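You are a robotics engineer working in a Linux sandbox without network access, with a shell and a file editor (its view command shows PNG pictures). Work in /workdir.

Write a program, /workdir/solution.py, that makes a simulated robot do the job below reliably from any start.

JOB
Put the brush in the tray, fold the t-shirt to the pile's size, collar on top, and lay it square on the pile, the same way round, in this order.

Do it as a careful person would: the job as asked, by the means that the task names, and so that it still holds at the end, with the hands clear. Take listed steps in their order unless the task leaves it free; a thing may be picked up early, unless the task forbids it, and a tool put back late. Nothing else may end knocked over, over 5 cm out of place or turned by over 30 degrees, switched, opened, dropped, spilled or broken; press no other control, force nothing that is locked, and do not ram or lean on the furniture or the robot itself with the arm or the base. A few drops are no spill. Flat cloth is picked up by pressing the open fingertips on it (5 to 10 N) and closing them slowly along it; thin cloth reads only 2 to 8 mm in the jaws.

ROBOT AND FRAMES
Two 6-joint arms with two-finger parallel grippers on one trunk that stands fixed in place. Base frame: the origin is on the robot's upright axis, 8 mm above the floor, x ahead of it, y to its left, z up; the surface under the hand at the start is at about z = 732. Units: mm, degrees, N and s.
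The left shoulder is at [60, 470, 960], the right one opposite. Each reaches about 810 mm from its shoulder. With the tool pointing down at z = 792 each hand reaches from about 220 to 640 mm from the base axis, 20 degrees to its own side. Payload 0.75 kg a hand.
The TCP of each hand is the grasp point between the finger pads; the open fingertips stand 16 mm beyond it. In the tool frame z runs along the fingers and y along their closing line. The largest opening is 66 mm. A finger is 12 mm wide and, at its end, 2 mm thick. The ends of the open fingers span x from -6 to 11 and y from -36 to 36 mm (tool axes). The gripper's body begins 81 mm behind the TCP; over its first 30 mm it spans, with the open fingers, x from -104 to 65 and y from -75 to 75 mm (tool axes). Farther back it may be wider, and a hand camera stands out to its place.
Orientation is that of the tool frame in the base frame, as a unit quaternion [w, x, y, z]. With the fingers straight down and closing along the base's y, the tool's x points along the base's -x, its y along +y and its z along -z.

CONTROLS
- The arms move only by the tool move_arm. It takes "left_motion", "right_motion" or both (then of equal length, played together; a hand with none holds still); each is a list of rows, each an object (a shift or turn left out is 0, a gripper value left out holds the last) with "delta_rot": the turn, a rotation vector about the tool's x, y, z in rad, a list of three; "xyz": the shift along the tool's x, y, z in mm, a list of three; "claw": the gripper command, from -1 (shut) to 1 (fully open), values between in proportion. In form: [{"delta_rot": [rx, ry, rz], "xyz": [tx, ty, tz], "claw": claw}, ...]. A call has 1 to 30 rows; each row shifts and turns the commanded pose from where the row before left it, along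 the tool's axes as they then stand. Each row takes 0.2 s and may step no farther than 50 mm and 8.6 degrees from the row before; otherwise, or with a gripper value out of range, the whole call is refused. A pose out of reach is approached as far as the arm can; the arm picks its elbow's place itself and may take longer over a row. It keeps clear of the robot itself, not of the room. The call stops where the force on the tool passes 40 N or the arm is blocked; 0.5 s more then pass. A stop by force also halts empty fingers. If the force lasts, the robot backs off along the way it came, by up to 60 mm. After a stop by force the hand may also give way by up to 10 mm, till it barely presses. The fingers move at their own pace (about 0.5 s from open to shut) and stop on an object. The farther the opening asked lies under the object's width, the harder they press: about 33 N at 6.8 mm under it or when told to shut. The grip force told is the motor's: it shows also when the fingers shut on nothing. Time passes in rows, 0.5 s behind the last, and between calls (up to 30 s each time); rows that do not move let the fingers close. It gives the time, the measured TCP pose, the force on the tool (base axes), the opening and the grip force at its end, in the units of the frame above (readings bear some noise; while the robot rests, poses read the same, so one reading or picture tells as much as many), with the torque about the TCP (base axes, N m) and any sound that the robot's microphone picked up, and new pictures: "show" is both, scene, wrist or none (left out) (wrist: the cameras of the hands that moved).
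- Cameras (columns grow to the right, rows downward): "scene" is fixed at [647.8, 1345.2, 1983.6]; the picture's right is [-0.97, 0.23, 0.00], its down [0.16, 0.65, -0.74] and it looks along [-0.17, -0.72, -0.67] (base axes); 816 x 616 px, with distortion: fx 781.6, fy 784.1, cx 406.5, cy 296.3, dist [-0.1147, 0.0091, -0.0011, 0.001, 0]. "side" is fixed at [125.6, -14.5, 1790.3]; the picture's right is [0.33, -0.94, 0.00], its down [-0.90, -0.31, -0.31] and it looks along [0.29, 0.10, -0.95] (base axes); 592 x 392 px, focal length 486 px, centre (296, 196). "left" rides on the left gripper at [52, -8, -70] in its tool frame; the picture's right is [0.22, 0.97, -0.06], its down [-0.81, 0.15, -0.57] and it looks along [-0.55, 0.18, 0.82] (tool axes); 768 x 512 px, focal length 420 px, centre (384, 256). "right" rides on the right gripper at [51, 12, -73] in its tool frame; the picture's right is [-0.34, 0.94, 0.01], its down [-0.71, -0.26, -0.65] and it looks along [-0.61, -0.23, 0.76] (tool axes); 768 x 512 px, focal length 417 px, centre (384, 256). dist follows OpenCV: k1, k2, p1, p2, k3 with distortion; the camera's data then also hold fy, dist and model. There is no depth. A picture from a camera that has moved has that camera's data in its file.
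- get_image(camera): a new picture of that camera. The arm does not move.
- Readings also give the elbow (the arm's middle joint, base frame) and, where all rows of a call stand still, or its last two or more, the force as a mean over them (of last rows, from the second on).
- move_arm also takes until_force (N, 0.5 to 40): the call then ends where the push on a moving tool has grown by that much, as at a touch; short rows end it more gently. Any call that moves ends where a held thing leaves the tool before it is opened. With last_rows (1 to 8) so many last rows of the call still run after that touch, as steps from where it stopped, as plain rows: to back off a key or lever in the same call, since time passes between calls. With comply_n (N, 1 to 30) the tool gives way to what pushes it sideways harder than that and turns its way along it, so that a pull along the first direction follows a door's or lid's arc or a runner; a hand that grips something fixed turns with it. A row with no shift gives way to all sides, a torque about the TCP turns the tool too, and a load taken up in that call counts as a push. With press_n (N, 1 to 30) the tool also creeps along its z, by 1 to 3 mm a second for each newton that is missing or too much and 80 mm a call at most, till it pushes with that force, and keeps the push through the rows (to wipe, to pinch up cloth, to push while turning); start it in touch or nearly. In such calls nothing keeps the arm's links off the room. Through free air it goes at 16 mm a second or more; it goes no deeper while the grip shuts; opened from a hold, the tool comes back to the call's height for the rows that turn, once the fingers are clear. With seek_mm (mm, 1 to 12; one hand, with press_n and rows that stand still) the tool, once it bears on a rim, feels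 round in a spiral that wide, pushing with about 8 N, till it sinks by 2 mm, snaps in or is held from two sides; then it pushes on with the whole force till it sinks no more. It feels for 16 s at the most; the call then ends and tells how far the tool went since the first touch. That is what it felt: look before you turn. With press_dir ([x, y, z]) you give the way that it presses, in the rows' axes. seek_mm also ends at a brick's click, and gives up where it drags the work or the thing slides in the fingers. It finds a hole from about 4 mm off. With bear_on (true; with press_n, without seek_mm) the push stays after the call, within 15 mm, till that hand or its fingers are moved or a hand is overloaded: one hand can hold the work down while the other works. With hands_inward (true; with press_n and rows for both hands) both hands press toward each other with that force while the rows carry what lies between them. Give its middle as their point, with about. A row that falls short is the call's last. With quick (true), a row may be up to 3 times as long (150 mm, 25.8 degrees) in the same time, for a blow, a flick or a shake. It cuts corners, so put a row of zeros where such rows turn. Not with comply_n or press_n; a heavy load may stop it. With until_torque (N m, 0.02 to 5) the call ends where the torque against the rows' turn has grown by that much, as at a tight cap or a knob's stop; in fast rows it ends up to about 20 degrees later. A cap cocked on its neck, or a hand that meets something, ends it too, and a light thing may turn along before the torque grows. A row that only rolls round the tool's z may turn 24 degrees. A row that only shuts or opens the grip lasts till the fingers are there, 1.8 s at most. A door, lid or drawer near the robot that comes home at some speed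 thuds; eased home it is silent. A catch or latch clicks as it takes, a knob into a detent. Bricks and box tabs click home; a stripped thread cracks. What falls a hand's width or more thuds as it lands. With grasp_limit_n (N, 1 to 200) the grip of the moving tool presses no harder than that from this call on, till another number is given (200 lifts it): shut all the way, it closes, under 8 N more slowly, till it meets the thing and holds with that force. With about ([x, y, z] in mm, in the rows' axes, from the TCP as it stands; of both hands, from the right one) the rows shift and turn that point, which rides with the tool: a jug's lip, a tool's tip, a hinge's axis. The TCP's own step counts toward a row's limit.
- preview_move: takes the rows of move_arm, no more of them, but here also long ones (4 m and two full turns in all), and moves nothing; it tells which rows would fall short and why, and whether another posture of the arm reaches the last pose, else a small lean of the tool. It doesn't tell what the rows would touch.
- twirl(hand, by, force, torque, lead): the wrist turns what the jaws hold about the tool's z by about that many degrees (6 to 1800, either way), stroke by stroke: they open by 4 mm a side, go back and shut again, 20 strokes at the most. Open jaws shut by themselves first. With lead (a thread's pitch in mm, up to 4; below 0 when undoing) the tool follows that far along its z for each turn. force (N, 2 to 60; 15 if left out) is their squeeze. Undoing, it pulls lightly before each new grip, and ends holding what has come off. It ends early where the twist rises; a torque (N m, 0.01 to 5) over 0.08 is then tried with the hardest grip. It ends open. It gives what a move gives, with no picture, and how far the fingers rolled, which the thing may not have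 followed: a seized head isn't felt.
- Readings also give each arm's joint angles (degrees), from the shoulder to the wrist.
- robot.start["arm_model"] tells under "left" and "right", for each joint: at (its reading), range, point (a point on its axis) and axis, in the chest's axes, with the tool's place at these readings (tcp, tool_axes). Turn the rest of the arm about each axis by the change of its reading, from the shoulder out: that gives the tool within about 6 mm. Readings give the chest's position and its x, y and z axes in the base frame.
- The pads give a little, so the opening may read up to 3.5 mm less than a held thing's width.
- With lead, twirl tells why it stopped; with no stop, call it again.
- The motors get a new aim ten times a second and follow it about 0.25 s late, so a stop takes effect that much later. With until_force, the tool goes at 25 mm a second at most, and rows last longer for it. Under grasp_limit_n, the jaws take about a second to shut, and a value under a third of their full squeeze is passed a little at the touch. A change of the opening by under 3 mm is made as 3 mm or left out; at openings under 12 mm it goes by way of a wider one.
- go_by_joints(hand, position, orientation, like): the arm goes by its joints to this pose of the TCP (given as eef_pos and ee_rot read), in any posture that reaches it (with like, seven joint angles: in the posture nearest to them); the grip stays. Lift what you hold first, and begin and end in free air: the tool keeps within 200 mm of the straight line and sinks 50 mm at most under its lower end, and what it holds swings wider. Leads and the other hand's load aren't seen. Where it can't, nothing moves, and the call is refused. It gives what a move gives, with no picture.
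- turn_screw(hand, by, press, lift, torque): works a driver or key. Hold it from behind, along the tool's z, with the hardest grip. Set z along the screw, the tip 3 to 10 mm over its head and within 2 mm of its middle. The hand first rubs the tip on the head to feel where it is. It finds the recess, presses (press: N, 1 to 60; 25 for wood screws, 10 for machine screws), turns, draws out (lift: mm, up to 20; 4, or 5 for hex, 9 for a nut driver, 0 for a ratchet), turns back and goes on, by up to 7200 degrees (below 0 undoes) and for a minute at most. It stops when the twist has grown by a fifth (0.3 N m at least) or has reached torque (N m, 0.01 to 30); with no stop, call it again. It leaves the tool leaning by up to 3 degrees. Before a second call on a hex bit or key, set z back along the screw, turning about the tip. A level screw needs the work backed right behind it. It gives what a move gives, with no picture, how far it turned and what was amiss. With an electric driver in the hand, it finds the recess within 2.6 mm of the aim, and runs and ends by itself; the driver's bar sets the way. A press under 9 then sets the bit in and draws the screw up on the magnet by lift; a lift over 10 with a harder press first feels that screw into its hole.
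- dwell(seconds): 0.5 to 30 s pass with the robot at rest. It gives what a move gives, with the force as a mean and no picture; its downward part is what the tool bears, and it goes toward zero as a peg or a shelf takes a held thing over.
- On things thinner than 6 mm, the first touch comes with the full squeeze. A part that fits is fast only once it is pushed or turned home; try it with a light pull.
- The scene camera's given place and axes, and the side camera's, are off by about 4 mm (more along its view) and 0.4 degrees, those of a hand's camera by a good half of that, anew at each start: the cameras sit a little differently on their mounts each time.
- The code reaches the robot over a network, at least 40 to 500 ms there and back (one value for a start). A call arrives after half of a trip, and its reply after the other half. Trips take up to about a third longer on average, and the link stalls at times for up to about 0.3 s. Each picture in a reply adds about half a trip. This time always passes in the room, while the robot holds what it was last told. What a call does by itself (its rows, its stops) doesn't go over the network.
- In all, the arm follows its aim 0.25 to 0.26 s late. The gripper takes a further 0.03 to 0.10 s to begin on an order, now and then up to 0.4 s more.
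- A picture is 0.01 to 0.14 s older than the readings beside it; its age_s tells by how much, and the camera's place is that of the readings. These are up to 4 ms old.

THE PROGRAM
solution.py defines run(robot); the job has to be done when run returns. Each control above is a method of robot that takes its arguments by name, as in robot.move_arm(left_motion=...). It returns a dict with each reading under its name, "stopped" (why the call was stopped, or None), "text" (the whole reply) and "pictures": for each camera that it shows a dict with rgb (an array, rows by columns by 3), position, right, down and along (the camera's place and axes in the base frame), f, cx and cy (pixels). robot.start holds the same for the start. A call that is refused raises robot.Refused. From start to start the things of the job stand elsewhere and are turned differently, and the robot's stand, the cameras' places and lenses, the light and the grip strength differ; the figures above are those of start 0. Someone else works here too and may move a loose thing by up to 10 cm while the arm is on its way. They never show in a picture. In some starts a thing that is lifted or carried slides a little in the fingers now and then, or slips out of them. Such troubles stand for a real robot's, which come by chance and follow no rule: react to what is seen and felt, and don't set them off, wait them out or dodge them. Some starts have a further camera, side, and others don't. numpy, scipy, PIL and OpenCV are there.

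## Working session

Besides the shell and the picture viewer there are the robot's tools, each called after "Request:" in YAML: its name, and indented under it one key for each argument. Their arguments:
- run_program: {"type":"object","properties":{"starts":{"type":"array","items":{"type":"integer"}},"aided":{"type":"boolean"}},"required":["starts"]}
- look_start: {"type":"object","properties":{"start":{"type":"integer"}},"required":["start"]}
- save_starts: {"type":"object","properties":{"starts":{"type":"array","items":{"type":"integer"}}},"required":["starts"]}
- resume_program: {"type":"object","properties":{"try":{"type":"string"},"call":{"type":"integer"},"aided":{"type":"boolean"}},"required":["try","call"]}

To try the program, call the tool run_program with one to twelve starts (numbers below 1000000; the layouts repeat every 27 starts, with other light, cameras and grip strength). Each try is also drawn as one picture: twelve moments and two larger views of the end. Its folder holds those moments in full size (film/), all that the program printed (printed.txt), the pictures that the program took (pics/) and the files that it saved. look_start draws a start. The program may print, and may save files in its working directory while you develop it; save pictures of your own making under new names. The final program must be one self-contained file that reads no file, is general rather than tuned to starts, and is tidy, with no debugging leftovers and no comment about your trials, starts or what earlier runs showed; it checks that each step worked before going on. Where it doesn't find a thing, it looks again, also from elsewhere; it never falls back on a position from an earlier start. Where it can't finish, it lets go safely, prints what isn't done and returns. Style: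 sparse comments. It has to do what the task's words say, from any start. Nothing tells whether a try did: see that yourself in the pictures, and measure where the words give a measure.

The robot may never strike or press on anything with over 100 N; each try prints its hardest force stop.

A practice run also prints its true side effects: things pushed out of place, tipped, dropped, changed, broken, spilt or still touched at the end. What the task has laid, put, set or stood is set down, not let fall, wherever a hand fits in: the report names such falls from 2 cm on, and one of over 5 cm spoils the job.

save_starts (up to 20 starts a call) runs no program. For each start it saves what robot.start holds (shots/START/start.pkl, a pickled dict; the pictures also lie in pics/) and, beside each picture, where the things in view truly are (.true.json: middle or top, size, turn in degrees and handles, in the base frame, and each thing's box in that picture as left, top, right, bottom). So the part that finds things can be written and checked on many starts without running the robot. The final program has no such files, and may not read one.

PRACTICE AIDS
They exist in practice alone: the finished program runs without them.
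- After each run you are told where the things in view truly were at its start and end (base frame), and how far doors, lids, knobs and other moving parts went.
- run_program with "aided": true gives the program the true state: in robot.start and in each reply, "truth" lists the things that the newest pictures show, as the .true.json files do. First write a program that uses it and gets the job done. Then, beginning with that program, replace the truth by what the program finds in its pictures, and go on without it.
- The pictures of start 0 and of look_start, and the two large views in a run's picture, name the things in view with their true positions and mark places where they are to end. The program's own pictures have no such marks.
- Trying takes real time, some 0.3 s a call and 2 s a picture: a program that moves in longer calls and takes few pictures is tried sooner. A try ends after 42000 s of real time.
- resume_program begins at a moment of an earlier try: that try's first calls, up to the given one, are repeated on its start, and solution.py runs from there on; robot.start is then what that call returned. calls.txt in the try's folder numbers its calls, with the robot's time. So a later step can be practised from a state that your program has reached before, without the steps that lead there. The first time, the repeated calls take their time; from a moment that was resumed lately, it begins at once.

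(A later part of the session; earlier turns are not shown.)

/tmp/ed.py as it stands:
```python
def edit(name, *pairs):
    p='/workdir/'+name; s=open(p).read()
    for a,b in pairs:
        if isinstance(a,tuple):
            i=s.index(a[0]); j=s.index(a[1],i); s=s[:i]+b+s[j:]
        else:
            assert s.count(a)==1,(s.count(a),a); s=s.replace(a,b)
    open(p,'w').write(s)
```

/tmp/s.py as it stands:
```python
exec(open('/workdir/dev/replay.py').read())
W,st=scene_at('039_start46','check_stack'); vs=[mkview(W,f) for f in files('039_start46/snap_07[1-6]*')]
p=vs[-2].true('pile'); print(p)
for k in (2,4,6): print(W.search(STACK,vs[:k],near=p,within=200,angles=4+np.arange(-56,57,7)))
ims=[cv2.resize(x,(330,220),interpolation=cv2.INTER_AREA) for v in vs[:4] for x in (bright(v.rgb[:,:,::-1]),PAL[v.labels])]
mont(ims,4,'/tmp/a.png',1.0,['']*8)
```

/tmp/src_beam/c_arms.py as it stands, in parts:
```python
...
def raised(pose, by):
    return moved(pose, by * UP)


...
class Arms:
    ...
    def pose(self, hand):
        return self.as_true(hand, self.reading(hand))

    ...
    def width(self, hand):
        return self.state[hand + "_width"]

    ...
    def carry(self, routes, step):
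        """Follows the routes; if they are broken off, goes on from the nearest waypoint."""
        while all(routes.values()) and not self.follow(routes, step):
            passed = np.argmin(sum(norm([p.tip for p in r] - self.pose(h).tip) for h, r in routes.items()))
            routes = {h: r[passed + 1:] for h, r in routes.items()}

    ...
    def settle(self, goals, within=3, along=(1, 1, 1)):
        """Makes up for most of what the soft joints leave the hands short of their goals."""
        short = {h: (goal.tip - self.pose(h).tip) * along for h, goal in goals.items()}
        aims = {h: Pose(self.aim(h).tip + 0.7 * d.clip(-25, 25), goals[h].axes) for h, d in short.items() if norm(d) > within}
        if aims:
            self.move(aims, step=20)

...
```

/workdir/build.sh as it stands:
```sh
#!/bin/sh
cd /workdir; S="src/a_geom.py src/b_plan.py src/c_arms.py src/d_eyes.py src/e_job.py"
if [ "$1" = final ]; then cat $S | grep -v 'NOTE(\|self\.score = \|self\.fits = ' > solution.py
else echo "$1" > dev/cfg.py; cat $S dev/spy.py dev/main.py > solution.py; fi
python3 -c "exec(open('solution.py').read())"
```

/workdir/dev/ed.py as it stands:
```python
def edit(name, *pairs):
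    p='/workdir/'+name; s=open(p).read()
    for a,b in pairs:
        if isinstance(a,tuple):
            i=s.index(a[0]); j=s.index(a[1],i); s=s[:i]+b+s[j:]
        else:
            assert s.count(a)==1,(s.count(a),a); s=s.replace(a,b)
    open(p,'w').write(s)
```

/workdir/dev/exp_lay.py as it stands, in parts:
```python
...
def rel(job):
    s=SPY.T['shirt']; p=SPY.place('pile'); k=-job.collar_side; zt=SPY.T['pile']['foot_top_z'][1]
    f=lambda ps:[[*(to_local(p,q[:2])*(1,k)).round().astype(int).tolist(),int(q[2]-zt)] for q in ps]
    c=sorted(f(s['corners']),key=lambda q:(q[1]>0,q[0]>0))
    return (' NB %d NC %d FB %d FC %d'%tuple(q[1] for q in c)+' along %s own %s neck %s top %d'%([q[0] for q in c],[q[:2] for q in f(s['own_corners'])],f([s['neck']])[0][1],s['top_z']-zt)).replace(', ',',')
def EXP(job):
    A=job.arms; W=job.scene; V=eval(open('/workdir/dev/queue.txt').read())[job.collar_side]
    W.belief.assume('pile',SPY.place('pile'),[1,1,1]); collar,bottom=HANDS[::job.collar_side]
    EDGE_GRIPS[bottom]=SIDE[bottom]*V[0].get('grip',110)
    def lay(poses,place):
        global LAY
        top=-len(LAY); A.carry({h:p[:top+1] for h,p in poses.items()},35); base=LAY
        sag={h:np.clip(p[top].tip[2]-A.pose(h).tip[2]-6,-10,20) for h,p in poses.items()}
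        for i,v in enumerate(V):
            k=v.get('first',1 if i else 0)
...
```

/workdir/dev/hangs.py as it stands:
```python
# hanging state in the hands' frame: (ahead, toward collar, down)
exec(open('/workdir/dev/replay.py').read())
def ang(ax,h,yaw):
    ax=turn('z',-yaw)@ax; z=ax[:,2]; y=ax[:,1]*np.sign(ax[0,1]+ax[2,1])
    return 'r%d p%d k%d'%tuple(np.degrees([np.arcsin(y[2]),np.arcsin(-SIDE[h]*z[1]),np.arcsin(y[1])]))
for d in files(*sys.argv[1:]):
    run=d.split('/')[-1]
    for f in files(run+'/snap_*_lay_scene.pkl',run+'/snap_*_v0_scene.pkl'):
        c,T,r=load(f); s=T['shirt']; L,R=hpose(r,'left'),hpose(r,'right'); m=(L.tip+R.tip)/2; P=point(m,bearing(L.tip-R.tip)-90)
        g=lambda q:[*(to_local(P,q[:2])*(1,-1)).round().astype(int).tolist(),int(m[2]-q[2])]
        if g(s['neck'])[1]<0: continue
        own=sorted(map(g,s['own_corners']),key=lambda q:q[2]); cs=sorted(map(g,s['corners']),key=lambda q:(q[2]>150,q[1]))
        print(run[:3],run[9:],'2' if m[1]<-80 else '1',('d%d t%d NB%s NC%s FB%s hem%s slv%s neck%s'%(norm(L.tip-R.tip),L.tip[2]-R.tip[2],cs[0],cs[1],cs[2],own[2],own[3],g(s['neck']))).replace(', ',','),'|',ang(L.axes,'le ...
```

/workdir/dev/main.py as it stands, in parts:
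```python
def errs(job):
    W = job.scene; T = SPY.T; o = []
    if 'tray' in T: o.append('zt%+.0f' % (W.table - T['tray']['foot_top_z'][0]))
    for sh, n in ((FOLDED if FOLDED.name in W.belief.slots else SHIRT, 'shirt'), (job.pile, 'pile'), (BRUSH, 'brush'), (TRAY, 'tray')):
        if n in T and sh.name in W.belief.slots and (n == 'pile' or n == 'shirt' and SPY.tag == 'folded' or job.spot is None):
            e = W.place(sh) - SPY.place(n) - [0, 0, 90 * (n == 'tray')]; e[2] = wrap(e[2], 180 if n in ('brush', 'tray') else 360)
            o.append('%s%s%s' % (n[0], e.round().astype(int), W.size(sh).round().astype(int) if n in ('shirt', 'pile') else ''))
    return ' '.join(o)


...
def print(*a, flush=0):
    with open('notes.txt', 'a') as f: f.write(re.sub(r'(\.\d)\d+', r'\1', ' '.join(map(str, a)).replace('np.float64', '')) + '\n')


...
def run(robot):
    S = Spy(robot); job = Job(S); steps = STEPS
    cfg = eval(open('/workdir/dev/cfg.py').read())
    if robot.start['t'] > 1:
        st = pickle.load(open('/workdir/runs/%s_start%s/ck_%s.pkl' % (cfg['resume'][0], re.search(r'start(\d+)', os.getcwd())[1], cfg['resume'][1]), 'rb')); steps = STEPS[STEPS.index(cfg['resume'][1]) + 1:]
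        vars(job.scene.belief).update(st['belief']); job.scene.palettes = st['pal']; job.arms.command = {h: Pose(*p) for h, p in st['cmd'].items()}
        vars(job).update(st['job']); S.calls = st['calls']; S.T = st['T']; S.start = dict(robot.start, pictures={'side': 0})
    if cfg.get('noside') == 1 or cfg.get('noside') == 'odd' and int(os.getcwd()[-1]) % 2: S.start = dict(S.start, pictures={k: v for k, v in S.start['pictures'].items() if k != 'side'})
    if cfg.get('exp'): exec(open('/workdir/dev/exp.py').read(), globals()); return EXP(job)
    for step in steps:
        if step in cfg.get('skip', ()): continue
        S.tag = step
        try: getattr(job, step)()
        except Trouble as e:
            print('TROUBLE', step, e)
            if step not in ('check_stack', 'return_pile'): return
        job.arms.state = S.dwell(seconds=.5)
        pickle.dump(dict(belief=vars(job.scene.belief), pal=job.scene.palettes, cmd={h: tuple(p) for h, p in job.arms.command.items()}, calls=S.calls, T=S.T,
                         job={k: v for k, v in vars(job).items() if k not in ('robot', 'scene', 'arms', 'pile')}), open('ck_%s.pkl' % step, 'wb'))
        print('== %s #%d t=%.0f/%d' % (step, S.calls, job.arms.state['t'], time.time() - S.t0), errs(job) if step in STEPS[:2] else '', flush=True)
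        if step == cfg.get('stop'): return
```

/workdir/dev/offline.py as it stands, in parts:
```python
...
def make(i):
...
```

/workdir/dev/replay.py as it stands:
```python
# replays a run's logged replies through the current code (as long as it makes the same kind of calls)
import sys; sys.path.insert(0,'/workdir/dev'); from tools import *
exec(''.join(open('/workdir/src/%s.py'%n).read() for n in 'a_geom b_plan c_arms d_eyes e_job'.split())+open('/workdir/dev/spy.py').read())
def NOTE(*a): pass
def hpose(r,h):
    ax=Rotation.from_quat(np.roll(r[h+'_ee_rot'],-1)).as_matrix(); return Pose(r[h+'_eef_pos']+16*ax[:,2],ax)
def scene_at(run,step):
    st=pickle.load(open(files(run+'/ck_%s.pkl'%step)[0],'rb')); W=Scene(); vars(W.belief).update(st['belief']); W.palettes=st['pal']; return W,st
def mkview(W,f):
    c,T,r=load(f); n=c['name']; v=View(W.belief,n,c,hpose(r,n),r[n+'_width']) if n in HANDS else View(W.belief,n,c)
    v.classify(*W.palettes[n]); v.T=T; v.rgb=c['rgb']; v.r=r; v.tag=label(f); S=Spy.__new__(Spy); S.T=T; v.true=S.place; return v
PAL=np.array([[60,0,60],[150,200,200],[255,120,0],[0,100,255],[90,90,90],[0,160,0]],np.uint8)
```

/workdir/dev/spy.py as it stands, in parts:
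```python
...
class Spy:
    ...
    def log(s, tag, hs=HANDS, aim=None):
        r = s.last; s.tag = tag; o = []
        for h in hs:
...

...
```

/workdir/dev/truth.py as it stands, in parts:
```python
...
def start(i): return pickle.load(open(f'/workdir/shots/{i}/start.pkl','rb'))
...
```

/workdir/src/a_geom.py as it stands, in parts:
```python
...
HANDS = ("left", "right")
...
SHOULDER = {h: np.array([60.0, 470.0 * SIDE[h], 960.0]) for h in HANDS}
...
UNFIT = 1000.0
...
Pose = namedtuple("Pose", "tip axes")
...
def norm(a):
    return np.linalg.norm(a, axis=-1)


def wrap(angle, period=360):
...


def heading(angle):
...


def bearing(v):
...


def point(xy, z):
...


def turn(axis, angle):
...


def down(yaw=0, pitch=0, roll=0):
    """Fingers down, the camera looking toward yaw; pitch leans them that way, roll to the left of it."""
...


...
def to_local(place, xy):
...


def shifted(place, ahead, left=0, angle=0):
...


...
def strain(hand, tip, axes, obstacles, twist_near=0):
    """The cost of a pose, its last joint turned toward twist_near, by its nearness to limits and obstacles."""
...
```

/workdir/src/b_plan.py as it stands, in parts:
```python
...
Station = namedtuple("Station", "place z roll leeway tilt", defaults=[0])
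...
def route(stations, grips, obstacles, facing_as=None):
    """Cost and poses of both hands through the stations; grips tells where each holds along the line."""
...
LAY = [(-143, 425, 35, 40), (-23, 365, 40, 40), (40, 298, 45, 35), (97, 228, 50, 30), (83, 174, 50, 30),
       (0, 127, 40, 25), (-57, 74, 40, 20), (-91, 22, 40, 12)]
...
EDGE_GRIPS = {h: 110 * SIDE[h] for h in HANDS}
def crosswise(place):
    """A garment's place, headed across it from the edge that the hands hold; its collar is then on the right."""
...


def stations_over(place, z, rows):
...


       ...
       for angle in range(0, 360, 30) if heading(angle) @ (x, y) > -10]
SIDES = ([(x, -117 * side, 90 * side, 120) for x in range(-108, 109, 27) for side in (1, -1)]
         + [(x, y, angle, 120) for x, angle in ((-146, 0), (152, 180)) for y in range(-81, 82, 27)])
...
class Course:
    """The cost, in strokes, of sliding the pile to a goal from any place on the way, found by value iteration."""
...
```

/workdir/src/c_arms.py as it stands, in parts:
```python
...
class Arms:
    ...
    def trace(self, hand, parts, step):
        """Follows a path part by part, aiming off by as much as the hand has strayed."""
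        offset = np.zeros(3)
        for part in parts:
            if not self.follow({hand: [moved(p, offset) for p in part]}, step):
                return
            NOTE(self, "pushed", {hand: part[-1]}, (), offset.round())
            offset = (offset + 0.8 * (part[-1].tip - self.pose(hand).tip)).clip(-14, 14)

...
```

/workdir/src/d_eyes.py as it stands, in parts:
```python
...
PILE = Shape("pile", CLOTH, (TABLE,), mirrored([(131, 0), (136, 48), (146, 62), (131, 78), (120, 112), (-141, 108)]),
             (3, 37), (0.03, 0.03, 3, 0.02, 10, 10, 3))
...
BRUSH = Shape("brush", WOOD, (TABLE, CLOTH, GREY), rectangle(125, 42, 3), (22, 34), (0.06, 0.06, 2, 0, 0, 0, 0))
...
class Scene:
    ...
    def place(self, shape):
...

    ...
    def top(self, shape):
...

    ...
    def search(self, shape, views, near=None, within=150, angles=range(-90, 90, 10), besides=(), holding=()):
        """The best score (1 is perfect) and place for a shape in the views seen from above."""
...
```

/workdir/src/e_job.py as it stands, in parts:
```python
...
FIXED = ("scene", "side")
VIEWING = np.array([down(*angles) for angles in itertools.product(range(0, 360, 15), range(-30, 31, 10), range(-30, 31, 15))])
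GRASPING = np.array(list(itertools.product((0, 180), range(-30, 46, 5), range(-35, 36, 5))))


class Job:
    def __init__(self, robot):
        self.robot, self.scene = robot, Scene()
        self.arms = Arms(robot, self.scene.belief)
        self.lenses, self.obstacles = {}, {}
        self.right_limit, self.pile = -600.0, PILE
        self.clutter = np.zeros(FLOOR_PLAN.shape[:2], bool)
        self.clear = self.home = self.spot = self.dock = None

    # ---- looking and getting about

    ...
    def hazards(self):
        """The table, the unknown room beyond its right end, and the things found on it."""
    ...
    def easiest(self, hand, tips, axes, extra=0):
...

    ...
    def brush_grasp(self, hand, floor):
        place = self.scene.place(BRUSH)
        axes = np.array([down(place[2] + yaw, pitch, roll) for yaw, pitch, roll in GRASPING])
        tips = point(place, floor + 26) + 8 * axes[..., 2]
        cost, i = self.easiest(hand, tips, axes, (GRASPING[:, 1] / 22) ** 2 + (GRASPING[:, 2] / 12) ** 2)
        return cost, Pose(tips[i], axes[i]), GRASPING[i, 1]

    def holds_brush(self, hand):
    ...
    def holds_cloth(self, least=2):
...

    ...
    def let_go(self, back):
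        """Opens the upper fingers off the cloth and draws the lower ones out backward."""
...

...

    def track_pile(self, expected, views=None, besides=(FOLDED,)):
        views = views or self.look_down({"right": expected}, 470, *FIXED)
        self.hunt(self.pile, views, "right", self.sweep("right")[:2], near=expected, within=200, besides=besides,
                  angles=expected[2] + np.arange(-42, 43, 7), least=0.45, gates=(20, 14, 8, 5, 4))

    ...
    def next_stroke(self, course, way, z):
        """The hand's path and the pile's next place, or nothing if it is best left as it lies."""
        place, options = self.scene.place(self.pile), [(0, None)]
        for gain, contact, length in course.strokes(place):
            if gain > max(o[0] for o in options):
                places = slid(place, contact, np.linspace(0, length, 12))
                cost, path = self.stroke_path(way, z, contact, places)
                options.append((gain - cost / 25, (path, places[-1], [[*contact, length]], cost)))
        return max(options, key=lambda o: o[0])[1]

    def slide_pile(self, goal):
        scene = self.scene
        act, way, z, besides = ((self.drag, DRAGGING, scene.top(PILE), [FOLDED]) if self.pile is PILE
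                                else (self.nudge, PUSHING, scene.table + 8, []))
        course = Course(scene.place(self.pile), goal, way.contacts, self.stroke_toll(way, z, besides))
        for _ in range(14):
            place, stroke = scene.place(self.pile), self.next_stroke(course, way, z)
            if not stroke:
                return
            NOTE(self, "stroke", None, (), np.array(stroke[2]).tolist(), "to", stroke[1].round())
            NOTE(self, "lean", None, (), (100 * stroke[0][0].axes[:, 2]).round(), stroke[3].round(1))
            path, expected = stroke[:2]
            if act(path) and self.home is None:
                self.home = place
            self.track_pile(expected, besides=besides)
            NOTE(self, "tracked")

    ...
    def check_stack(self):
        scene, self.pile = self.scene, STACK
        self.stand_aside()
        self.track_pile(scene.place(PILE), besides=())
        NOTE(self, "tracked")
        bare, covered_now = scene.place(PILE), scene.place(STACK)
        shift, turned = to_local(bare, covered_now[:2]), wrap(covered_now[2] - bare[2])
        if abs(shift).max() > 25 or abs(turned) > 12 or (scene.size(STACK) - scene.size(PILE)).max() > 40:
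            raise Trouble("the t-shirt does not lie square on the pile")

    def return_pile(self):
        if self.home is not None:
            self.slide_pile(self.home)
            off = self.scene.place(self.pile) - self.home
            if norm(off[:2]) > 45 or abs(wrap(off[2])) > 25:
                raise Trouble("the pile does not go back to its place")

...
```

```bash
cd /workdir && cat > /tmp/t2.py <<'E'
import sys; sys.argv=sys.argv[:1]
exec(open('/workdir/dev/offline.py').read().split("if __name__")[0])
J=make(15); W=J.scene; z=W.table; print(z)
for h in (20,32):
  for flip in (0,1):
    o=[]
    for p in range(30,75,5):
        rs=np.arange(600,820,2.); tips=np.array([point(SHOULDER['right'][:2]+r*heading(-26),z+h) for r in rs])
        ax=down(-26+180*flip+ (20 if flip else 0),-p if flip else p); c=strain('right',tips,np.broadcast_to(ax,(len(rs),3,3)),J.hazards())
        o.append('%d:%s'%(p,int(rs[c<UNFIT].max()) if (c<UNFIT).any() else '-'))
    print(h,flip,*o)
o=[]
for i in range(27):
    J=make(i); b=J.scene.place(BRUSH); d=b[:2]-SHOULDER['right'][:2]; o.append('%d/%d/%d'%(norm(d),bearing(d),wrap(b[2]-bearing(d),180)))
print(*o)
E
python3 /tmp/t2.py; grep "brush\|TROUBLE\|!" runs/046_start15/notes.txt | cut -c1-170 | head -12; grep -c . runs/046_start15/notes.txt
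```

```text
742.0
20 0 30:- 35:- 40:- 45:- 50:- 55:- 60:- 65:- 70:-
20 1 30:- 35:- 40:- 45:- 50:- 55:- 60:- 65:- 70:-
32 0 30:- 35:- 40:- 45:- 50:- 55:- 60:- 65:- 70:-
32 1 30:- 35:- 40:- 45:- 50:- 55:- 60:- 65:- 70:-
693/19/-47 726/26/18 686/23/-63 572/25/-27 642/12/-29 686/12/25 662/22/68 663/13/86 702/25/-20 564/3/73 683/27/35 695/23/0 607/8/-45 701/28/47 605/20/-48 703/21/56 690/30/47 707/29/-87 626/12/-89 607/13/49 645/20/76 674/19/68 583/2/75 666/21/-65 663/9/81 672/14/65 726/21/42
brush   #26 t=29/43 right None 7.2 zt+0 s[-1 1 0][307 653] p[-3 3 2][291 222] b[-1 4 -1] t[-1 0 0]
   ! 31 brush ['right hand out of reach, approached as far as the arm can: row 1 (row 1: joint 2 at its end (1 is at the shoulder); short by 6.0 mm and 2.0 degrees)']
brush   #35 t=40/54 right None 1022.2 zt+0 s[-1 1 0][307 653] p[-3 3 2][291 222] b[-2 4 -1] t[-1 0 0]
   ! 40 brush ['right hand out of reach, approached as far as the arm can: row 2 (row 2: joint 2 at its end (1 is at the shoulder); short by 9.0 mm and 3.0 degrees)']
brush   #44 t=51/65 right None 1022.0 zt+0 s[-1 1 0][307 653] p[-3 3 2][291 222] b[-2 4 0] t[-1 0 0]
   ! 49 brush ['right hand out of reach, approached as far as the arm can: row 1 (row 1: joint 2 at its end (1 is at the shoulder); short by 9.0 mm and 0.0 degrees)']
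brush   #53 t=62/77 right None 1022.1 zt+0 s[-1 1 0][307 653] p[-3 3 2][291 222] b[-2 4 0] t[-1 0 0]
   ! 58 brush ['right hand out of reach, approached as far as the arm can: row 1 (row 1: joint 2 at its end (1 is at the shoulder); short by 4.0 mm and 1.0 degrees)']
brush   #62 t=73/87 right None 1022.4 zt-0 s[-1 1 0][307 653] p[-3 3 2][291 222] b[-2 6 -1] t[-1 0 0]
   ! 66 brush ['right hand out of reach, approached as far as the arm can: row 1 (row 1: joint 2 at its end (1 is at the shoulder); short by 7.0 mm and 0.0 degrees)']
   ! 68 brush ['right hand out of reach, approached as far as the arm can: row 1 (row 1: joint 2 at its end (1 is at the shoulder); short by 10.0 mm and 1.0 degrees)']
brush   #71 t=84/146 right None 1022.7 zt-0 s[-1 1 0][307 653] p[-3 3 2][291 222] b[-2 5 0] t[-1 0 0]
24
```

```bash
cd /workdir && sed -i 's/heading(-26)/heading(26)/; s/down(-26/down(26/; s/range(30,75,5)/range(30,90,5)/' /tmp/t2.py && python3 /tmp/t2.py | head -5; python3 - <<'E'
exec(open('/workdir/dev/replay.py').read())
import glob
# outside moves seen in all logs
for d in sorted(glob.glob('/workdir/runs/0[234]*')):
    try: L=log(d.split('/')[-1])
    except Exception as e: continue
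    last={}
    for i,(n,kw,r) in enumerate(L):
        for t in r.get('truth',[]):
            if t['name'] not in('brush','tray') or 'centre' not in t: continue
            c=np.array(t['centre'][:2],float); p=last.get(t['name'])
            if p is not None and norm(c-p[0])>15 and not p[2]: print(d[-12:],i,t['name'],p[0],c,round(wrap(t['yaw']-p[1])),round(norm(p[0]-SHOULDER['right'][:2])),round(norm(c-SHOULDER['right'][:2])))
            last[t['name']]=[c,t['yaw'],False]
        if 'brush' in last and any(25<r[h+'_width']<56 and r[h+'_finger_force']>5 for h in HANDS): last['brush'][2]=True
E
```

```text
742.0
20 0 30:698 35:712 40:724 45:734 50:742 55:748 60:- 65:- 70:- 75:- 80:- 85:-
20 1 30:690 35:704 40:714 45:722 50:730 55:- 60:- 65:- 70:- 75:- 80:- 85:-
32 0 30:700 35:714 40:728 45:738 50:746 55:752 60:- 65:- 70:- 75:- 80:- 85:-
32 1 30:694 35:706 40:718 45:726 50:734 55:738 60:- 65:- 70:- 75:- 80:- 85:-
/037_start46 7 brush [ 651. -328.] [ 659. -271.] 1 608 631
/037_start46 8 brush [ 659. -271.] [ 665. -231.] 0 631 650
/039_start46 8 brush [ 651. -328.] [ 624. -367.] 0 608 573
/039_start46 9 brush [ 624. -367.] [ 596. -406.] 0 573 540
/046_start15 6 brush [ 715. -203.] [ 757. -126.] -1 707 777
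```

```bash
cd /workdir && python3 - <<'E'
exec(open('dev/ed.py').read())
edit('src/e_job.py',
("GRASPING = np.array(list(itertools.product((0, 180), range(-30, 46, 5), range(-35, 36, 5))))",
 "GRASPING = np.array(list(itertools.product((0, 180), range(-30, 56, 5), range(-35, 36, 5), (0, 20, 40))))"),
("""        place = self.scene.place(BRUSH)
        axes = np.array([down(place[2] + yaw, pitch, roll) for yaw, pitch, roll in GRASPING])
        tips = point(place, floor + 26) + 8 * axes[..., 2]
        cost, i = self.easiest(hand, tips, axes, (GRASPING[:, 1] / 22) ** 2 + (GRASPING[:, 2] / 12) ** 2)
        return cost, Pose(tips[i], axes[i]), GRASPING[i, 1]
""","""        \"\"\"Only the right hand may take the brush off its middle; the left has to fit it into the tray.\"\"\"
        place, (yaw, pitch, roll, nearer) = self.scene.place(BRUSH), GRASPING.T
        axes = turn("z", place[2]) @ GRASP_AXES
        tips = np.insert(place[:2] - nearer[:, None] * heading(place[2] + yaw), 2, floor + 26, -1) + 8 * axes[..., 2]
        cost, i = self.easiest(hand, tips, axes, (pitch / 22) ** 2 + (roll / 12) ** 2 + nearer * (0.15 if hand == "right" else UNFIT))
        return cost, Pose(tips[i], axes[i]), pitch[i]
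"""),
("\n\nclass Job:","GRASP_AXES = np.array([down(*angles) for angles in GRASPING[:, :3]])\n\n\nclass Job:"),
("        self.clear = self.home = self.spot = self.dock = None\n","        self.clear = self.home = self.spot = self.dock = None\n        self.under_stack = (0, 0, 0)\n"),
("    def track_pile(self","""    def pile_place(self):
        return shifted(self.scene.place(self.pile), *self.under_stack)

    def track_pile(self"""),
("place, options = self.scene.place(self.pile), [(0, None)]","place, options = self.pile_place(), [(0, None)]"),
("Course(scene.place(self.pile), goal","Course(self.pile_place(), goal"),
("place, stroke = scene.place(self.pile), self.next","place, stroke = self.pile_place(), self.next"),
("PUSHING, scene.table + 8, []","PUSHING, scene.table + 6, []"),
("off = self.scene.place(self.pile) - self.home","off = self.pile_place() - self.home"),
("""        shift, turned = to_local(bare, covered_now[:2]), wrap(covered_now[2] - bare[2])
""","""        shift, turned = to_local(covered_now, bare[:2]), wrap(bare[2] - covered_now[2])
        self.under_stack = np.clip([*shift, turned], (-25, -25, -6), (25, 25, 6))
"""))
edit('src/b_plan.py',("for x in range(-108, 109, 27) for side","for x in range(-96, 97, 24) for side"))
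edit('src/c_arms.py',(".clip(-14, 14)",".clip(-14, (14, 14, 1))"),("aiming off by as much as the hand has strayed.","aiming off by as much as the hand has strayed, though not upward."))
edit('dev/main.py',("    if cfg.get('exp'): exec(open('/workdir/dev/exp.py').read(), globals()); return EXP(job)\n","    if cfg.get('exp'):\n        exec(open('/workdir/dev/exp.py').read(), globals())\n        if EXP(job): return\n"))
E
cp dev/exp.py dev/exp_draw.py; cat > dev/exp.py <<'E'
# repeated second lays within a normal run
def rel(job):
    s=SPY.T['shirt']; p=SPY.place('pile'); zt=SPY.T['pile']['foot_top_z'][1]
    f=lambda ps:[[*to_local(p,q[:2]).round().astype(int).tolist(),int(q[2]-zt)] for q in ps]
    c=sorted(f(s['corners']),key=lambda q:(q[1]>0,q[0]>0))
    return (' NB %d NC %d FB %d FC %d'%tuple(q[1] for q in c)+' al %s own %s neck %s top %d'%([q[0] for q in c],[q[:2] for q in f(s['own_corners'])],f([s['neck']])[0][1],s['top_z']-zt)).replace(', ',',')
def hang(A):
    s=SPY.T['shirt']; L,R=A.pose('left'),A.pose('right'); m=(L.tip+R.tip)/2; P=point(m,bearing(L.tip-R.tip)-90)
    g=lambda q:[*(to_local(P,q[:2])*(1,-1)).round().astype(int).tolist(),int(m[2]-q[2])]
    own=sorted(map(g,s['own_corners']),key=lambda q:q[2])
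    return ('t%d end%d hem%s slv%s w%.1f/%.1f'%(L.tip[2]-R.tip[2],-min(g(q)[1] for q in s['corners'])-norm(L.tip-R.tip)/2,own[2],own[3],A.width('left'),A.width('right'))).replace(', ',',')
def EXP(job):
    A=job.arms; W=job.scene; start=int(re.search(r'start(\d+)',os.getcwd())[1]); G={'start':start,'LAY':LAY,'np':np}; exec(open('/workdir/dev/queue.txt').read(),G)
    EDGE_GRIPS.update(G.get('GRIPS',{})); plain=job.lay
    def lay(poses,place):
        if place is job.spot: return plain(poses,place)
        A.carry({h:p[:-len(LAY)] for h,p in poses.items()},35); goal=crosswise(shifted(W.place(PILE),-4)); top=W.top(PILE)
        for i,name in enumerate(G['ORDER']):
            v=G['V'][name]; rows=[(a,z,40,30) for a,z in v['rows'][:-3]]+[(a,z,40,l) for (a,z),l in zip(v['rows'][-3:],(25,20,12))]
            pre=([(-91,22,40,12),(-60,120,40,30),(-20,220,40,30),(-50,330,40,30)] if i else [])+[(rows[0][0],435,40,40)]; k=len(pre)
            share=[np.clip((r[1]-40)/250,0,1) for r in pre+rows]; lead,tilt,lat=v.get('lead',0),v.get('tilt',0),v.get('lat',0)
            st=[Station(shifted(goal,a+s*lead/2,s*lat,-np.degrees(s*lead/220)),top+z,r,l,s*tilt) for (a,z,r,l),s in zip(pre+rows,share)]
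            c,P=route(st,EDGE_GRIPS,job.hazards(),A.command)
            A.carry({h:p[bool(i):k+1] for h,p in P.items()},45); P={h:p[k:] for h,p in P.items()}
            sag={h:np.clip(p[0].tip[2]-A.pose(h).tip[2],-10,20) for h,p in P.items()}
            Q={h:[raised(p,sag[h]*np.clip((r[1]-60)/200,0,1)) for p,r in zip(P[h],rows)] for h in HANDS}
            SPY.dwell(seconds=.5); SPY.tag='hang'+name; SPY.get_image(camera='scene'); hg=hang(A)
            A.carry({h:p[1:] for h,p in Q.items()},v.get('step',21))
            A.settle({h:p[-1] for h,p in P.items()},4); SPY.tag='laid'+name; [SPY.get_image(camera=c) for c in FIXED[:1]+HANDS]
            print('>>',name,'c%d'%c,'sag%d/%d'%tuple(sag.values()),hg,rel(job),round(time.time()-SPY.t0))
            if not job.holds_cloth(): break
        job.let_go(-heading(place[2])); SPY.tag='end'; SPY.get_image(camera='scene'); print('>> end',rel(job))
    job.lay=lay
E
cat > dev/queue.txt <<'E'
tail=[(83,174),(0,127),(-57,74),(-91,22)]
base=[r[:2] for r in LAY]
diag=[(-160,390),(-70,345),(10,295),(105,235)]+tail
dragA=[(-160,390),(-110,340),(-50,295),(30,275),(105,255),(100,215)]+tail
dragB=[(-160,390),(-130,310),(-60,265),(30,245),(115,230),(105,200)]+tail
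V=dict(A=dict(rows=base),B=dict(rows=base,tilt=-16),C=dict(rows=diag),D=dict(rows=diag,tilt=-16),E=dict(rows=dragA),F=dict(rows=dragA,tilt=-16),G=dict(rows=dragB,tilt=-8))
ORDER=list(np.random.RandomState(start).permutation(list('ABCEFG')))+['D']
GRIPS={'left':110 if start%2 else 120}
E
./build.sh "dict(noside='odd',exp=1)" && cat > /tmp/t3.py <<'E'
import sys; sys.argv=sys.argv[:1]
exec(open('/workdir/dev/offline.py').read().split("if __name__")[0])
o=[]
for i in range(27):
    J=make(i); c,p,pitch=J.brush_grasp('right',J.scene.table); o.append('%.0f/%d/%d'%(c,pitch,norm((p.tip-8*p.axes[:,2])[:2]-J.scene.place(BRUSH)[:2])+.1))
print(*o)
E
python3 /tmp/t3.py
```

```text
5/35/0 16/55/40 6/-25/0 0/-5/0 6/25/0 12/55/40 4/15/0 28/0/0 5/45/0 5/25/20 10/40/40 3/35/0 2/-30/0 6/35/0 0/10/0 9/30/20 18/20/0 11/5/0 2/0/0 6/25/0 4/15/0 5/20/0 12/50/0 13/30/40 5/10/0 11/-5/0 16/50/20
```

```bash
cd /workdir && sed -i 's/nearer \* (0.15 if hand/nearer * (0.4 if hand/' src/e_job.py && python3 /tmp/t3.py && ./build.sh "dict(noside='odd',exp=1)" && cat > /tmp/t4.py <<'E'
# dry check of the experiment's routes
import sys; sys.argv=sys.argv[:1]
exec(open('/workdir/dev/offline.py').read().split("if __name__")[0])
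J=make(2); W=J.scene; G={'start':56,'LAY':LAY,'np':np}; exec(open('/workdir/dev/queue.txt').read(),G); goal=np.array([420,-225,0.]); top=W.table+42
for name in G['ORDER']:
    v=G['V'][name]; rows=[(a,z,40,30) for a,z in v['rows'][:-3]]+[(a,z,40,l) for (a,z),l in zip(v['rows'][-3:],(25,20,12))]
    pre=[(-91,22,40,12),(-60,120,40,30),(-20,220,40,30),(-50,330,40,30)]+[(rows[0][0],435,40,40)]
    c,P=route(stations_over(goal,top,pre+rows),EDGE_GRIPS,J.hazards()); print(name,round(c),[int(round(np.degrees(np.arcsin(abs(p.axes[2,1]))))) for p in P['left']])
E
python3 /tmp/t4.py
```

```text
5/35/0 24/50/0 6/-25/0 0/-5/0 6/25/0 13/55/0 4/15/0 28/0/0 5/45/0 6/35/0 17/50/20 3/35/0 2/-30/0 6/35/0 0/10/0 10/40/0 18/20/0 11/5/0 2/0/0 6/25/0 4/15/0 5/20/0 12/50/0 18/50/0 5/10/0 11/-5/0 16/55/0
B 8 [39, 39, 39, 39, 49, 49, 49, 49, 49, 39, 39, 39, 39]
C 9 [39, 39, 39, 39, 49, 39, 39, 39, 49, 39, 39, 39, 39]
A 8 [39, 39, 39, 39, 49, 49, 49, 49, 49, 39, 39, 39, 39]
E 10 [39, 39, 39, 39, 49, 39, 39, 39, 39, 49, 49, 39, 39, 39, 39]
F 10 [39, 39, 39, 39, 49, 39, 39, 39, 39, 49, 49, 39, 39, 39, 39]
G 11 [39, 39, 39, 39, 49, 39, 39, 39, 39, 49, 49, 39, 39, 39, 39]
D 9 [39, 39, 39, 39, 49, 39, 39, 39, 49, 39, 39, 39, 39]
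```

Request:
run_program:
  starts: [56,65,70,47,62,36,46,51]
  aided: true

```text
start 56: the program crashed; ended at 19 s after 19 calls; force stops 0; side effects: none; picture: runs/047_start56/film.png
truly, at the start (base frame, mm): brush middle [691.0, -199.0, 765.0], turned 50.0 degrees; tray top [317.0, 397.0, 752.0], turned -87.0 degrees; blue work t-shirt middle [466.0, 74.0, 752.0], its own corners (two of the hem, then the upper outer ends) [[332.0, -147.0, 749.0], [313.0, 281.0, 750.0], [417.0, 391.0, 751.0], [446.0, -247.0, 751.0]], the middle of its top edge [318.0, 67.0, 756.0], 59% lying open; tray middle [317.0, 397.0, 760.0], turned -87.0 degrees; folded blue work t-shirt middle [454.0, -426.0, 780.0], turned -88.0 degrees; folded blue work t-shirt middle [467.0, -437.0, 758.0], turned -90.0 degrees
truly, at the end (base frame, mm): brush middle [691.0, -199.0, 765.0], turned 50.0 degrees; tray top [317.0, 397.0, 752.0], turned -87.0 degrees; blue work t-shirt middle [466.0, 74.0, 752.0], its own corners (two of the hem, then the upper outer ends) [[332.0, -147.0, 749.0], [313.0, 281.0, 750.0], [417.0, 391.0, 751.0], [446.0, -247.0, 751.0]], the middle of its top edge [318.0, 67.0, 756.0], 59% lying open; folded blue work t-shirt middle [454.0, -426.0, 780.0], turned -88.0 degrees; tray middle [317.0, 397.0, 760.0], turned -87.0 degrees; folded blue work t-shirt middle [467.0, -437.0, 758.0], turned -90.0 degrees; glasses case middle [695.0, -471.0, 766.0], turned -121.0 degrees
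Traceback (most recent call last):
  File "solution.py", line 1564, in run
    pickle.dump(dict(belief=vars(job.scene.belief), pal=job.scene.palettes, cmd={h: tuple(p) for h, p in job.arms.command.items()}, calls=S.calls, T=S.T,
    ~~~~~~~~~~~^^^^^^^^^^^^^^^^^^^^^^^^^^^^^^^^^^^^^^^^^^^^^^^^^^^^^^^^^^^^^^^^^^^^^^^^^^^^^^^^^^^^^^^^^^^^^^^^^^^^^^^^^^^^^^^^^^^^^^^^^^^^^^^^^^^^^^^^^^
AttributeError: Can't get local object 'EXP.<locals>.lay'

start 65: the program crashed; ended at 21 s after 16 calls; force stops 0; side effects: none; picture: runs/047_start65/film.png
truly, at the start (base frame, mm): brush middle [697.0, -192.0, 760.0], turned -67.0 degrees; tray top [344.0, 384.0, 747.0], turned -89.0 degrees; blue work t-shirt middle [483.0, 56.0, 747.0], its own corners (two of the hem, then the upper outer ends) [[342.0, -160.0, 745.0], [336.0, 268.0, 745.0], [444.0, 374.0, 746.0], [452.0, -264.0, 746.0]], the middle of its top edge [334.0, 54.0, 751.0], 59% lying open; tray middle [344.0, 384.0, 755.0], turned -89.0 degrees; folded blue work t-shirt middle [477.0, -421.0, 775.0], turned -97.0 degrees; folded blue work t-shirt middle [488.0, -436.0, 753.0], turned -100.0 degrees
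truly, at the end (base frame, mm): brush middle [697.0, -192.0, 760.0], turned -67.0 degrees; tray top [344.0, 384.0, 747.0], turned -89.0 degrees; blue work t-shirt middle [483.0, 56.0, 747.0], its own corners (two of the hem, then the upper outer ends) [[342.0, -160.0, 745.0], [336.0, 268.0, 745.0], [444.0, 374.0, 746.0], [452.0, -264.0, 746.0]], the middle of its top edge [334.0, 54.0, 751.0], 59% lying open; folded blue work t-shirt middle [477.0, -421.0, 775.0], turned -97.0 degrees; folded blue work t-shirt middle [488.0, -436.0, 753.0], turned -100.0 degrees; tray middle [344.0, 384.0, 755.0], turned -89.0 degrees; glasses case middle [692.0, -494.0, 761.0], turned -105.0 degrees; glasses case middle [788.0, -503.0, 761.0], turned -88.0 degrees
Traceback (most recent call last):
  File "solution.py", line 1564, in run
    pickle.dump(dict(belief=vars(job.scene.belief), pal=job.scene.palettes, cmd={h: tuple(p) for h, p in job.arms.command.items()}, calls=S.calls, T=S.T,
    ~~~~~~~~~~~^^^^^^^^^^^^^^^^^^^^^^^^^^^^^^^^^^^^^^^^^^^^^^^^^^^^^^^^^^^^^^^^^^^^^^^^^^^^^^^^^^^^^^^^^^^^^^^^^^^^^^^^^^^^^^^^^^^^^^^^^^^^^^^^^^^^^^^^^^
AttributeError: Can't get local object 'EXP.<locals>.lay'

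start 70: the program crashed; ended at 21 s after 19 calls; force stops 0; side effects: none; picture: runs/047_start70/film.png
truly, at the start (base frame, mm): brush middle [652.0, -115.0, 757.0], turned -12.0 degrees; tray top [239.0, 362.0, 743.0], turned -88.0 degrees; blue work t-shirt middle [383.0, 36.0, 743.0], its own corners (two of the hem, then the upper outer ends) [[246.0, -182.0, 740.0], [233.0, 246.0, 741.0], [339.0, 354.0, 742.0], [358.0, -284.0, 742.0]], the middle of its top edge [235.0, 32.0, 747.0], 59% lying open; tray middle [239.0, 362.0, 750.0], turned -88.0 degrees; folded blue work t-shirt middle [375.0, -456.0, 770.0], turned -80.0 degrees; spray bottle middle [751.0, 111.0, 873.0], turned -6.0 degrees; folded blue work t-shirt middle [391.0, -457.0, 749.0], turned -82.0 degrees
truly, at the end (base frame, mm): brush middle [652.0, -115.0, 757.0], turned -12.0 degrees; tray top [239.0, 362.0, 743.0], turned -88.0 degrees; blue work t-shirt middle [383.0, 36.0, 743.0], its own corners (two of the hem, then the upper outer ends) [[246.0, -182.0, 740.0], [233.0, 246.0, 741.0], [339.0, 354.0, 742.0], [358.0, -284.0, 742.0]], the middle of its top edge [235.0, 32.0, 747.0], 59% lying open; folded blue work t-shirt middle [375.0, -456.0, 770.0], turned -80.0 degrees; tray middle [239.0, 362.0, 750.0], turned -88.0 degrees; folded blue work t-shirt middle [391.0, -457.0, 749.0], turned -82.0 degrees; glasses case middle [602.0, -532.0, 812.0], turned 91.0 degrees
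Traceback (most recent call last):
  File "solution.py", line 1564, in run
    pickle.dump(dict(belief=vars(job.scene.belief), pal=job.scene.palettes, cmd={h: tuple(p) for h, p in job.arms.command.items()}, calls=S.calls, T=S.T,
    ~~~~~~~~~~~^^^^^^^^^^^^^^^^^^^^^^^^^^^^^^^^^^^^^^^^^^^^^^^^^^^^^^^^^^^^^^^^^^^^^^^^^^^^^^^^^^^^^^^^^^^^^^^^^^^^^^^^^^^^^^^^^^^^^^^^^^^^^^^^^^^^^^^^^^
AttributeError: Can't get local object 'EXP.<locals>.lay'

start 47: the program crashed; ended at 24 s after 16 calls; force stops 0; side effects: none; picture: runs/047_start47/film.png
truly, at the start (base frame, mm): brush middle [665.0, -244.0, 765.0], turned -173.0 degrees; tray top [329.0, 367.0, 751.0], turned -92.0 degrees; blue work t-shirt middle [449.0, 32.0, 751.0], its own corners (two of the hem, then the upper outer ends) [[296.0, -176.0, 748.0], [315.0, 252.0, 749.0], [428.0, 352.0, 750.0], [401.0, -286.0, 750.0]], the middle of its top edge [301.0, 38.0, 755.0], 59% lying open; tray middle [329.0, 367.0, 759.0], turned -92.0 degrees; folded blue work t-shirt middle [385.0, -430.0, 778.0], turned -92.0 degrees; folded blue work t-shirt middle [397.0, -440.0, 757.0], turned -94.0 degrees
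truly, at the end (base frame, mm): brush middle [665.0, -244.0, 765.0], turned -173.0 degrees; tray top [329.0, 367.0, 751.0], turned -92.0 degrees; blue work t-shirt middle [449.0, 32.0, 751.0], its own corners (two of the hem, then the upper outer ends) [[296.0, -176.0, 748.0], [315.0, 252.0, 749.0], [428.0, 352.0, 750.0], [401.0, -286.0, 750.0]], the middle of its top edge [301.0, 38.0, 755.0], 59% lying open; folded blue work t-shirt middle [385.0, -430.0, 778.0], turned -92.0 degrees; folded blue work t-shirt middle [397.0, -440.0, 757.0], turned -94.0 degrees; tray middle [329.0, 367.0, 759.0], turned -92.0 degrees; glasses case middle [618.0, -547.0, 765.0], turned -75.0 degrees
Traceback (most recent call last):
  File "solution.py", line 1564, in run
    pickle.dump(dict(belief=vars(job.scene.belief), pal=job.scene.palettes, cmd={h: tuple(p) for h, p in job.arms.command.items()}, calls=S.calls, T=S.T,
    ~~~~~~~~~~~^^^^^^^^^^^^^^^^^^^^^^^^^^^^^^^^^^^^^^^^^^^^^^^^^^^^^^^^^^^^^^^^^^^^^^^^^^^^^^^^^^^^^^^^^^^^^^^^^^^^^^^^^^^^^^^^^^^^^^^^^^^^^^^^^^^^^^^^^^
AttributeError: Can't get local object 'EXP.<locals>.lay'

start 62: the program crashed; ended at 23 s after 19 calls; force stops 0; side effects: none; picture: runs/047_start62/film.png
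truly, at the start (base frame, mm): brush middle [696.0, -171.0, 751.0], turned 95.0 degrees; tray top [264.0, 175.0, 736.0], turned -83.0 degrees; blue work t-shirt middle [436.0, -136.0, 737.0], its own corners (two of the hem, then the upper outer ends) [[319.0, -366.0, 734.0], [268.0, 59.0, 735.0], [364.0, 176.0, 735.0], [440.0, -457.0, 735.0]], the middle of its top edge [289.0, -154.0, 741.0], 59% lying open; tray middle [264.0, 175.0, 744.0], turned -83.0 degrees; folded blue work t-shirt middle [498.0, -634.0, 764.0], turned -86.0 degrees; folded blue work t-shirt middle [511.0, -647.0, 743.0], turned -89.0 degrees
truly, at the end (base frame, mm): 
Traceback (most recent call last):
  File "solution.py", line 1564, in run
    pickle.dump(dict(belief=vars(job.scene.belief), pal=job.scene.palettes, cmd={h: tuple(p) for h, p in job.arms.command.items()}, calls=S.calls, T=S.T,
    ~~~~~~~~~~~^^^^^^^^^^^^^^^^^^^^^^^^^^^^^^^^^^^^^^^^^^^^^^^^^^^^^^^^^^^^^^^^^^^^^^^^^^^^^^^^^^^^^^^^^^^^^^^^^^^^^^^^^^^^^^^^^^^^^^^^^^^^^^^^^^^^^^^^^^
AttributeError: Can't get local object 'EXP.<locals>.lay'

start 36: the program crashed; ended at 19 s after 19 calls; force stops 0; side effects: none; picture: runs/047_start36/film.png
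truly, at the start (base frame, mm): brush middle [624.0, -437.0, 747.0], turned -13.0 degrees; tray top [315.0, 177.0, 735.0], turned -96.0 degrees; blue work t-shirt middle [411.0, -166.0, 735.0], its own corners (two of the hem, then the upper outer ends) [[244.0, -363.0, 732.0], [293.0, 63.0, 733.0], [413.0, 155.0, 734.0], [341.0, -479.0, 734.0]], the middle of its top edge [264.0, -149.0, 739.0], 59% lying open; tray middle [315.0, 177.0, 743.0], turned -96.0 degrees; folded blue work t-shirt middle [320.0, -656.0, 762.0], turned -97.0 degrees; folded blue work t-shirt middle [331.0, -669.0, 741.0], turned -100.0 degrees; glasses case middle [647.0, -750.0, 804.0], turned -5.0 degrees; glasses case middle [550.0, -763.0, 749.0], turned -109.0 degrees; ear plug carton middle [805.0, -549.0, 761.0], turned -95.0 degrees; spray bottle middle [787.0, -259.0, 865.0], turned -56.0 degrees; ear plug carton middle [787.0, -666.0, 761.0], turned -93.0 degrees; glasses case middle [708.0, -773.0, 749.0], turned -94.0 degrees
truly, at the end (base frame, mm): brush middle [624.0, -437.0, 747.0], turned -13.0 degrees; tray top [315.0, 177.0, 735.0], turned -96.0 degrees; blue work t-shirt middle [411.0, -166.0, 735.0], its own corners (two of the hem, then the upper outer ends) [[244.0, -363.0, 732.0], [293.0, 63.0, 733.0], [413.0, 155.0, 734.0], [341.0, -479.0, 734.0]], the middle of its top edge [264.0, -149.0, 739.0], 59% lying open; folded blue work t-shirt middle [320.0, -656.0, 762.0], turned -97.0 degrees; folded blue work t-shirt middle [331.0, -669.0, 741.0], turned -100.0 degrees; tray middle [315.0, 177.0, 743.0], turned -96.0 degrees; glasses case middle [550.0, -763.0, 749.0], turned -109.0 degrees; glasses case middle [647.0, -750.0, 804.0], turned -5.0 degrees
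Traceback (most recent call last):
  File "solution.py", line 1564, in run
    pickle.dump(dict(belief=vars(job.scene.belief), pal=job.scene.palettes, cmd={h: tuple(p) for h, p in job.arms.command.items()}, calls=S.calls, T=S.T,
    ~~~~~~~~~~~^^^^^^^^^^^^^^^^^^^^^^^^^^^^^^^^^^^^^^^^^^^^^^^^^^^^^^^^^^^^^^^^^^^^^^^^^^^^^^^^^^^^^^^^^^^^^^^^^^^^^^^^^^^^^^^^^^^^^^^^^^^^^^^^^^^^^^^^^^
AttributeError: Can't get local object 'EXP.<locals>.lay'

start 46: the program crashed; ended at 22 s after 19 calls; force stops 0; side effects: none; picture: runs/047_start46/film.png
truly, at the start (base frame, mm): brush middle [651.0, -328.0, 751.0], turned 153.0 degrees; tray top [293.0, 303.0, 736.0], turned -95.0 degrees; blue work t-shirt middle [398.0, -38.0, 736.0], its own corners (two of the hem, then the upper outer ends) [[237.0, -239.0, 733.0], [273.0, 188.0, 734.0], [391.0, 283.0, 735.0], [336.0, -353.0, 735.0]], the middle of its top edge [250.0, -25.0, 740.0], 59% lying open; folded blue work t-shirt middle [325.0, -529.0, 764.0], turned -89.0 degrees; glasses case middle [568.0, -626.0, 751.0], turned -93.0 degrees; folded blue work t-shirt middle [341.0, -533.0, 742.0], turned -91.0 degrees; glasses case middle [648.0, -641.0, 757.0], turned -98.0 degrees; ear plug carton middle [767.0, -442.0, 758.0], turned -101.0 degrees; glasses case middle [711.0, -637.0, 751.0], turned -93.0 degrees; ear plug carton middle [787.0, -528.0, 761.0], turned -92.0 degrees; ear plug carton middle [784.0, -613.0, 758.0], turned -95.0 degrees; tray middle [293.0, 303.0, 743.0], turned -95.0 degrees; ear plug carton middle [771.0, -697.0, 766.0], turned 170.0 degrees
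truly, at the end (base frame, mm): brush middle [651.0, -328.0, 751.0], turned 153.0 degrees; tray top [293.0, 303.0, 736.0], turned -95.0 degrees; blue work t-shirt middle [398.0, -38.0, 736.0], its own corners (two of the hem, then the upper outer ends) [[237.0, -239.0, 733.0], [273.0, 188.0, 734.0], [391.0, 283.0, 735.0], [336.0, -353.0, 735.0]], the middle of its top edge [250.0, -25.0, 740.0], 59% lying open; folded blue work t-shirt middle [325.0, -529.0, 764.0], turned -89.0 degrees; folded blue work t-shirt middle [341.0, -533.0, 742.0], turned -91.0 degrees; tray middle [293.0, 303.0, 743.0], turned -95.0 degrees; glasses case middle [568.0, -626.0, 751.0], turned -93.0 degrees
Traceback (most recent call last):
  File "solution.py", line 1564, in run
    pickle.dump(dict(belief=vars(job.scene.belief), pal=job.scene.palettes, cmd={h: tuple(p) for h, p in job.arms.command.items()}, calls=S.calls, T=S.T,
    ~~~~~~~~~~~^^^^^^^^^^^^^^^^^^^^^^^^^^^^^^^^^^^^^^^^^^^^^^^^^^^^^^^^^^^^^^^^^^^^^^^^^^^^^^^^^^^^^^^^^^^^^^^^^^^^^^^^^^^^^^^^^^^^^^^^^^^^^^^^^^^^^^^^^^
AttributeError: Can't get local object 'EXP.<locals>.lay'

start 51: the program crashed; ended at 17 s after 16 calls; force stops 0; side effects: none; picture: runs/047_start51/film.png
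truly, at the start (base frame, mm): brush middle [715.0, -362.0, 752.0], turned 1.0 degrees; tray top [367.0, 202.0, 737.0], turned -90.0 degrees; blue work t-shirt middle [502.0, -128.0, 737.0], its own corners (two of the hem, then the upper outer ends) [[358.0, -343.0, 734.0], [358.0, 86.0, 735.0], [467.0, 191.0, 736.0], [468.0, -447.0, 736.0]], the middle of its top edge [353.0, -128.0, 741.0], 59% lying open; tray middle [367.0, 202.0, 744.0], turned -90.0 degrees; folded blue work t-shirt middle [503.0, -631.0, 764.0], turned -92.0 degrees; folded blue work t-shirt middle [515.0, -644.0, 743.0], turned -94.0 degrees
truly, at the end (base frame, mm): brush middle [715.0, -362.0, 752.0], turned 1.0 degrees; tray top [367.0, 202.0, 737.0], turned -90.0 degrees; blue work t-shirt middle [502.0, -128.0, 737.0], its own corners (two of the hem, then the upper outer ends) [[358.0, -343.0, 734.0], [358.0, 86.0, 735.0], [467.0, 191.0, 736.0], [468.0, -447.0, 736.0]], the middle of its top edge [353.0, -128.0, 741.0], 59% lying open; folded blue work t-shirt middle [503.0, -631.0, 764.0], turned -92.0 degrees; tray middle [367.0, 202.0, 744.0], turned -90.0 degrees; folded blue work t-shirt middle [515.0, -644.0, 743.0], turned -94.0 degrees; glasses case middle [716.0, -715.0, 806.0], turned 159.0 degrees; glasses case middle [803.0, -708.0, 751.0], turned -93.0 degrees
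Traceback (most recent call last):
  File "solution.py", line 1564, in run
    pickle.dump(dict(belief=vars(job.scene.belief), pal=job.scene.palettes, cmd={h: tuple(p) for h, p in job.arms.command.items()}, calls=S.calls, T=S.T,
    ~~~~~~~~~~~^^^^^^^^^^^^^^^^^^^^^^^^^^^^^^^^^^^^^^^^^^^^^^^^^^^^^^^^^^^^^^^^^^^^^^^^^^^^^^^^^^^^^^^^^^^^^^^^^^^^^^^^^^^^^^^^^^^^^^^^^^^^^^^^^^^^^^^^^^
AttributeError: Can't get local object 'EXP.<locals>.lay'
```

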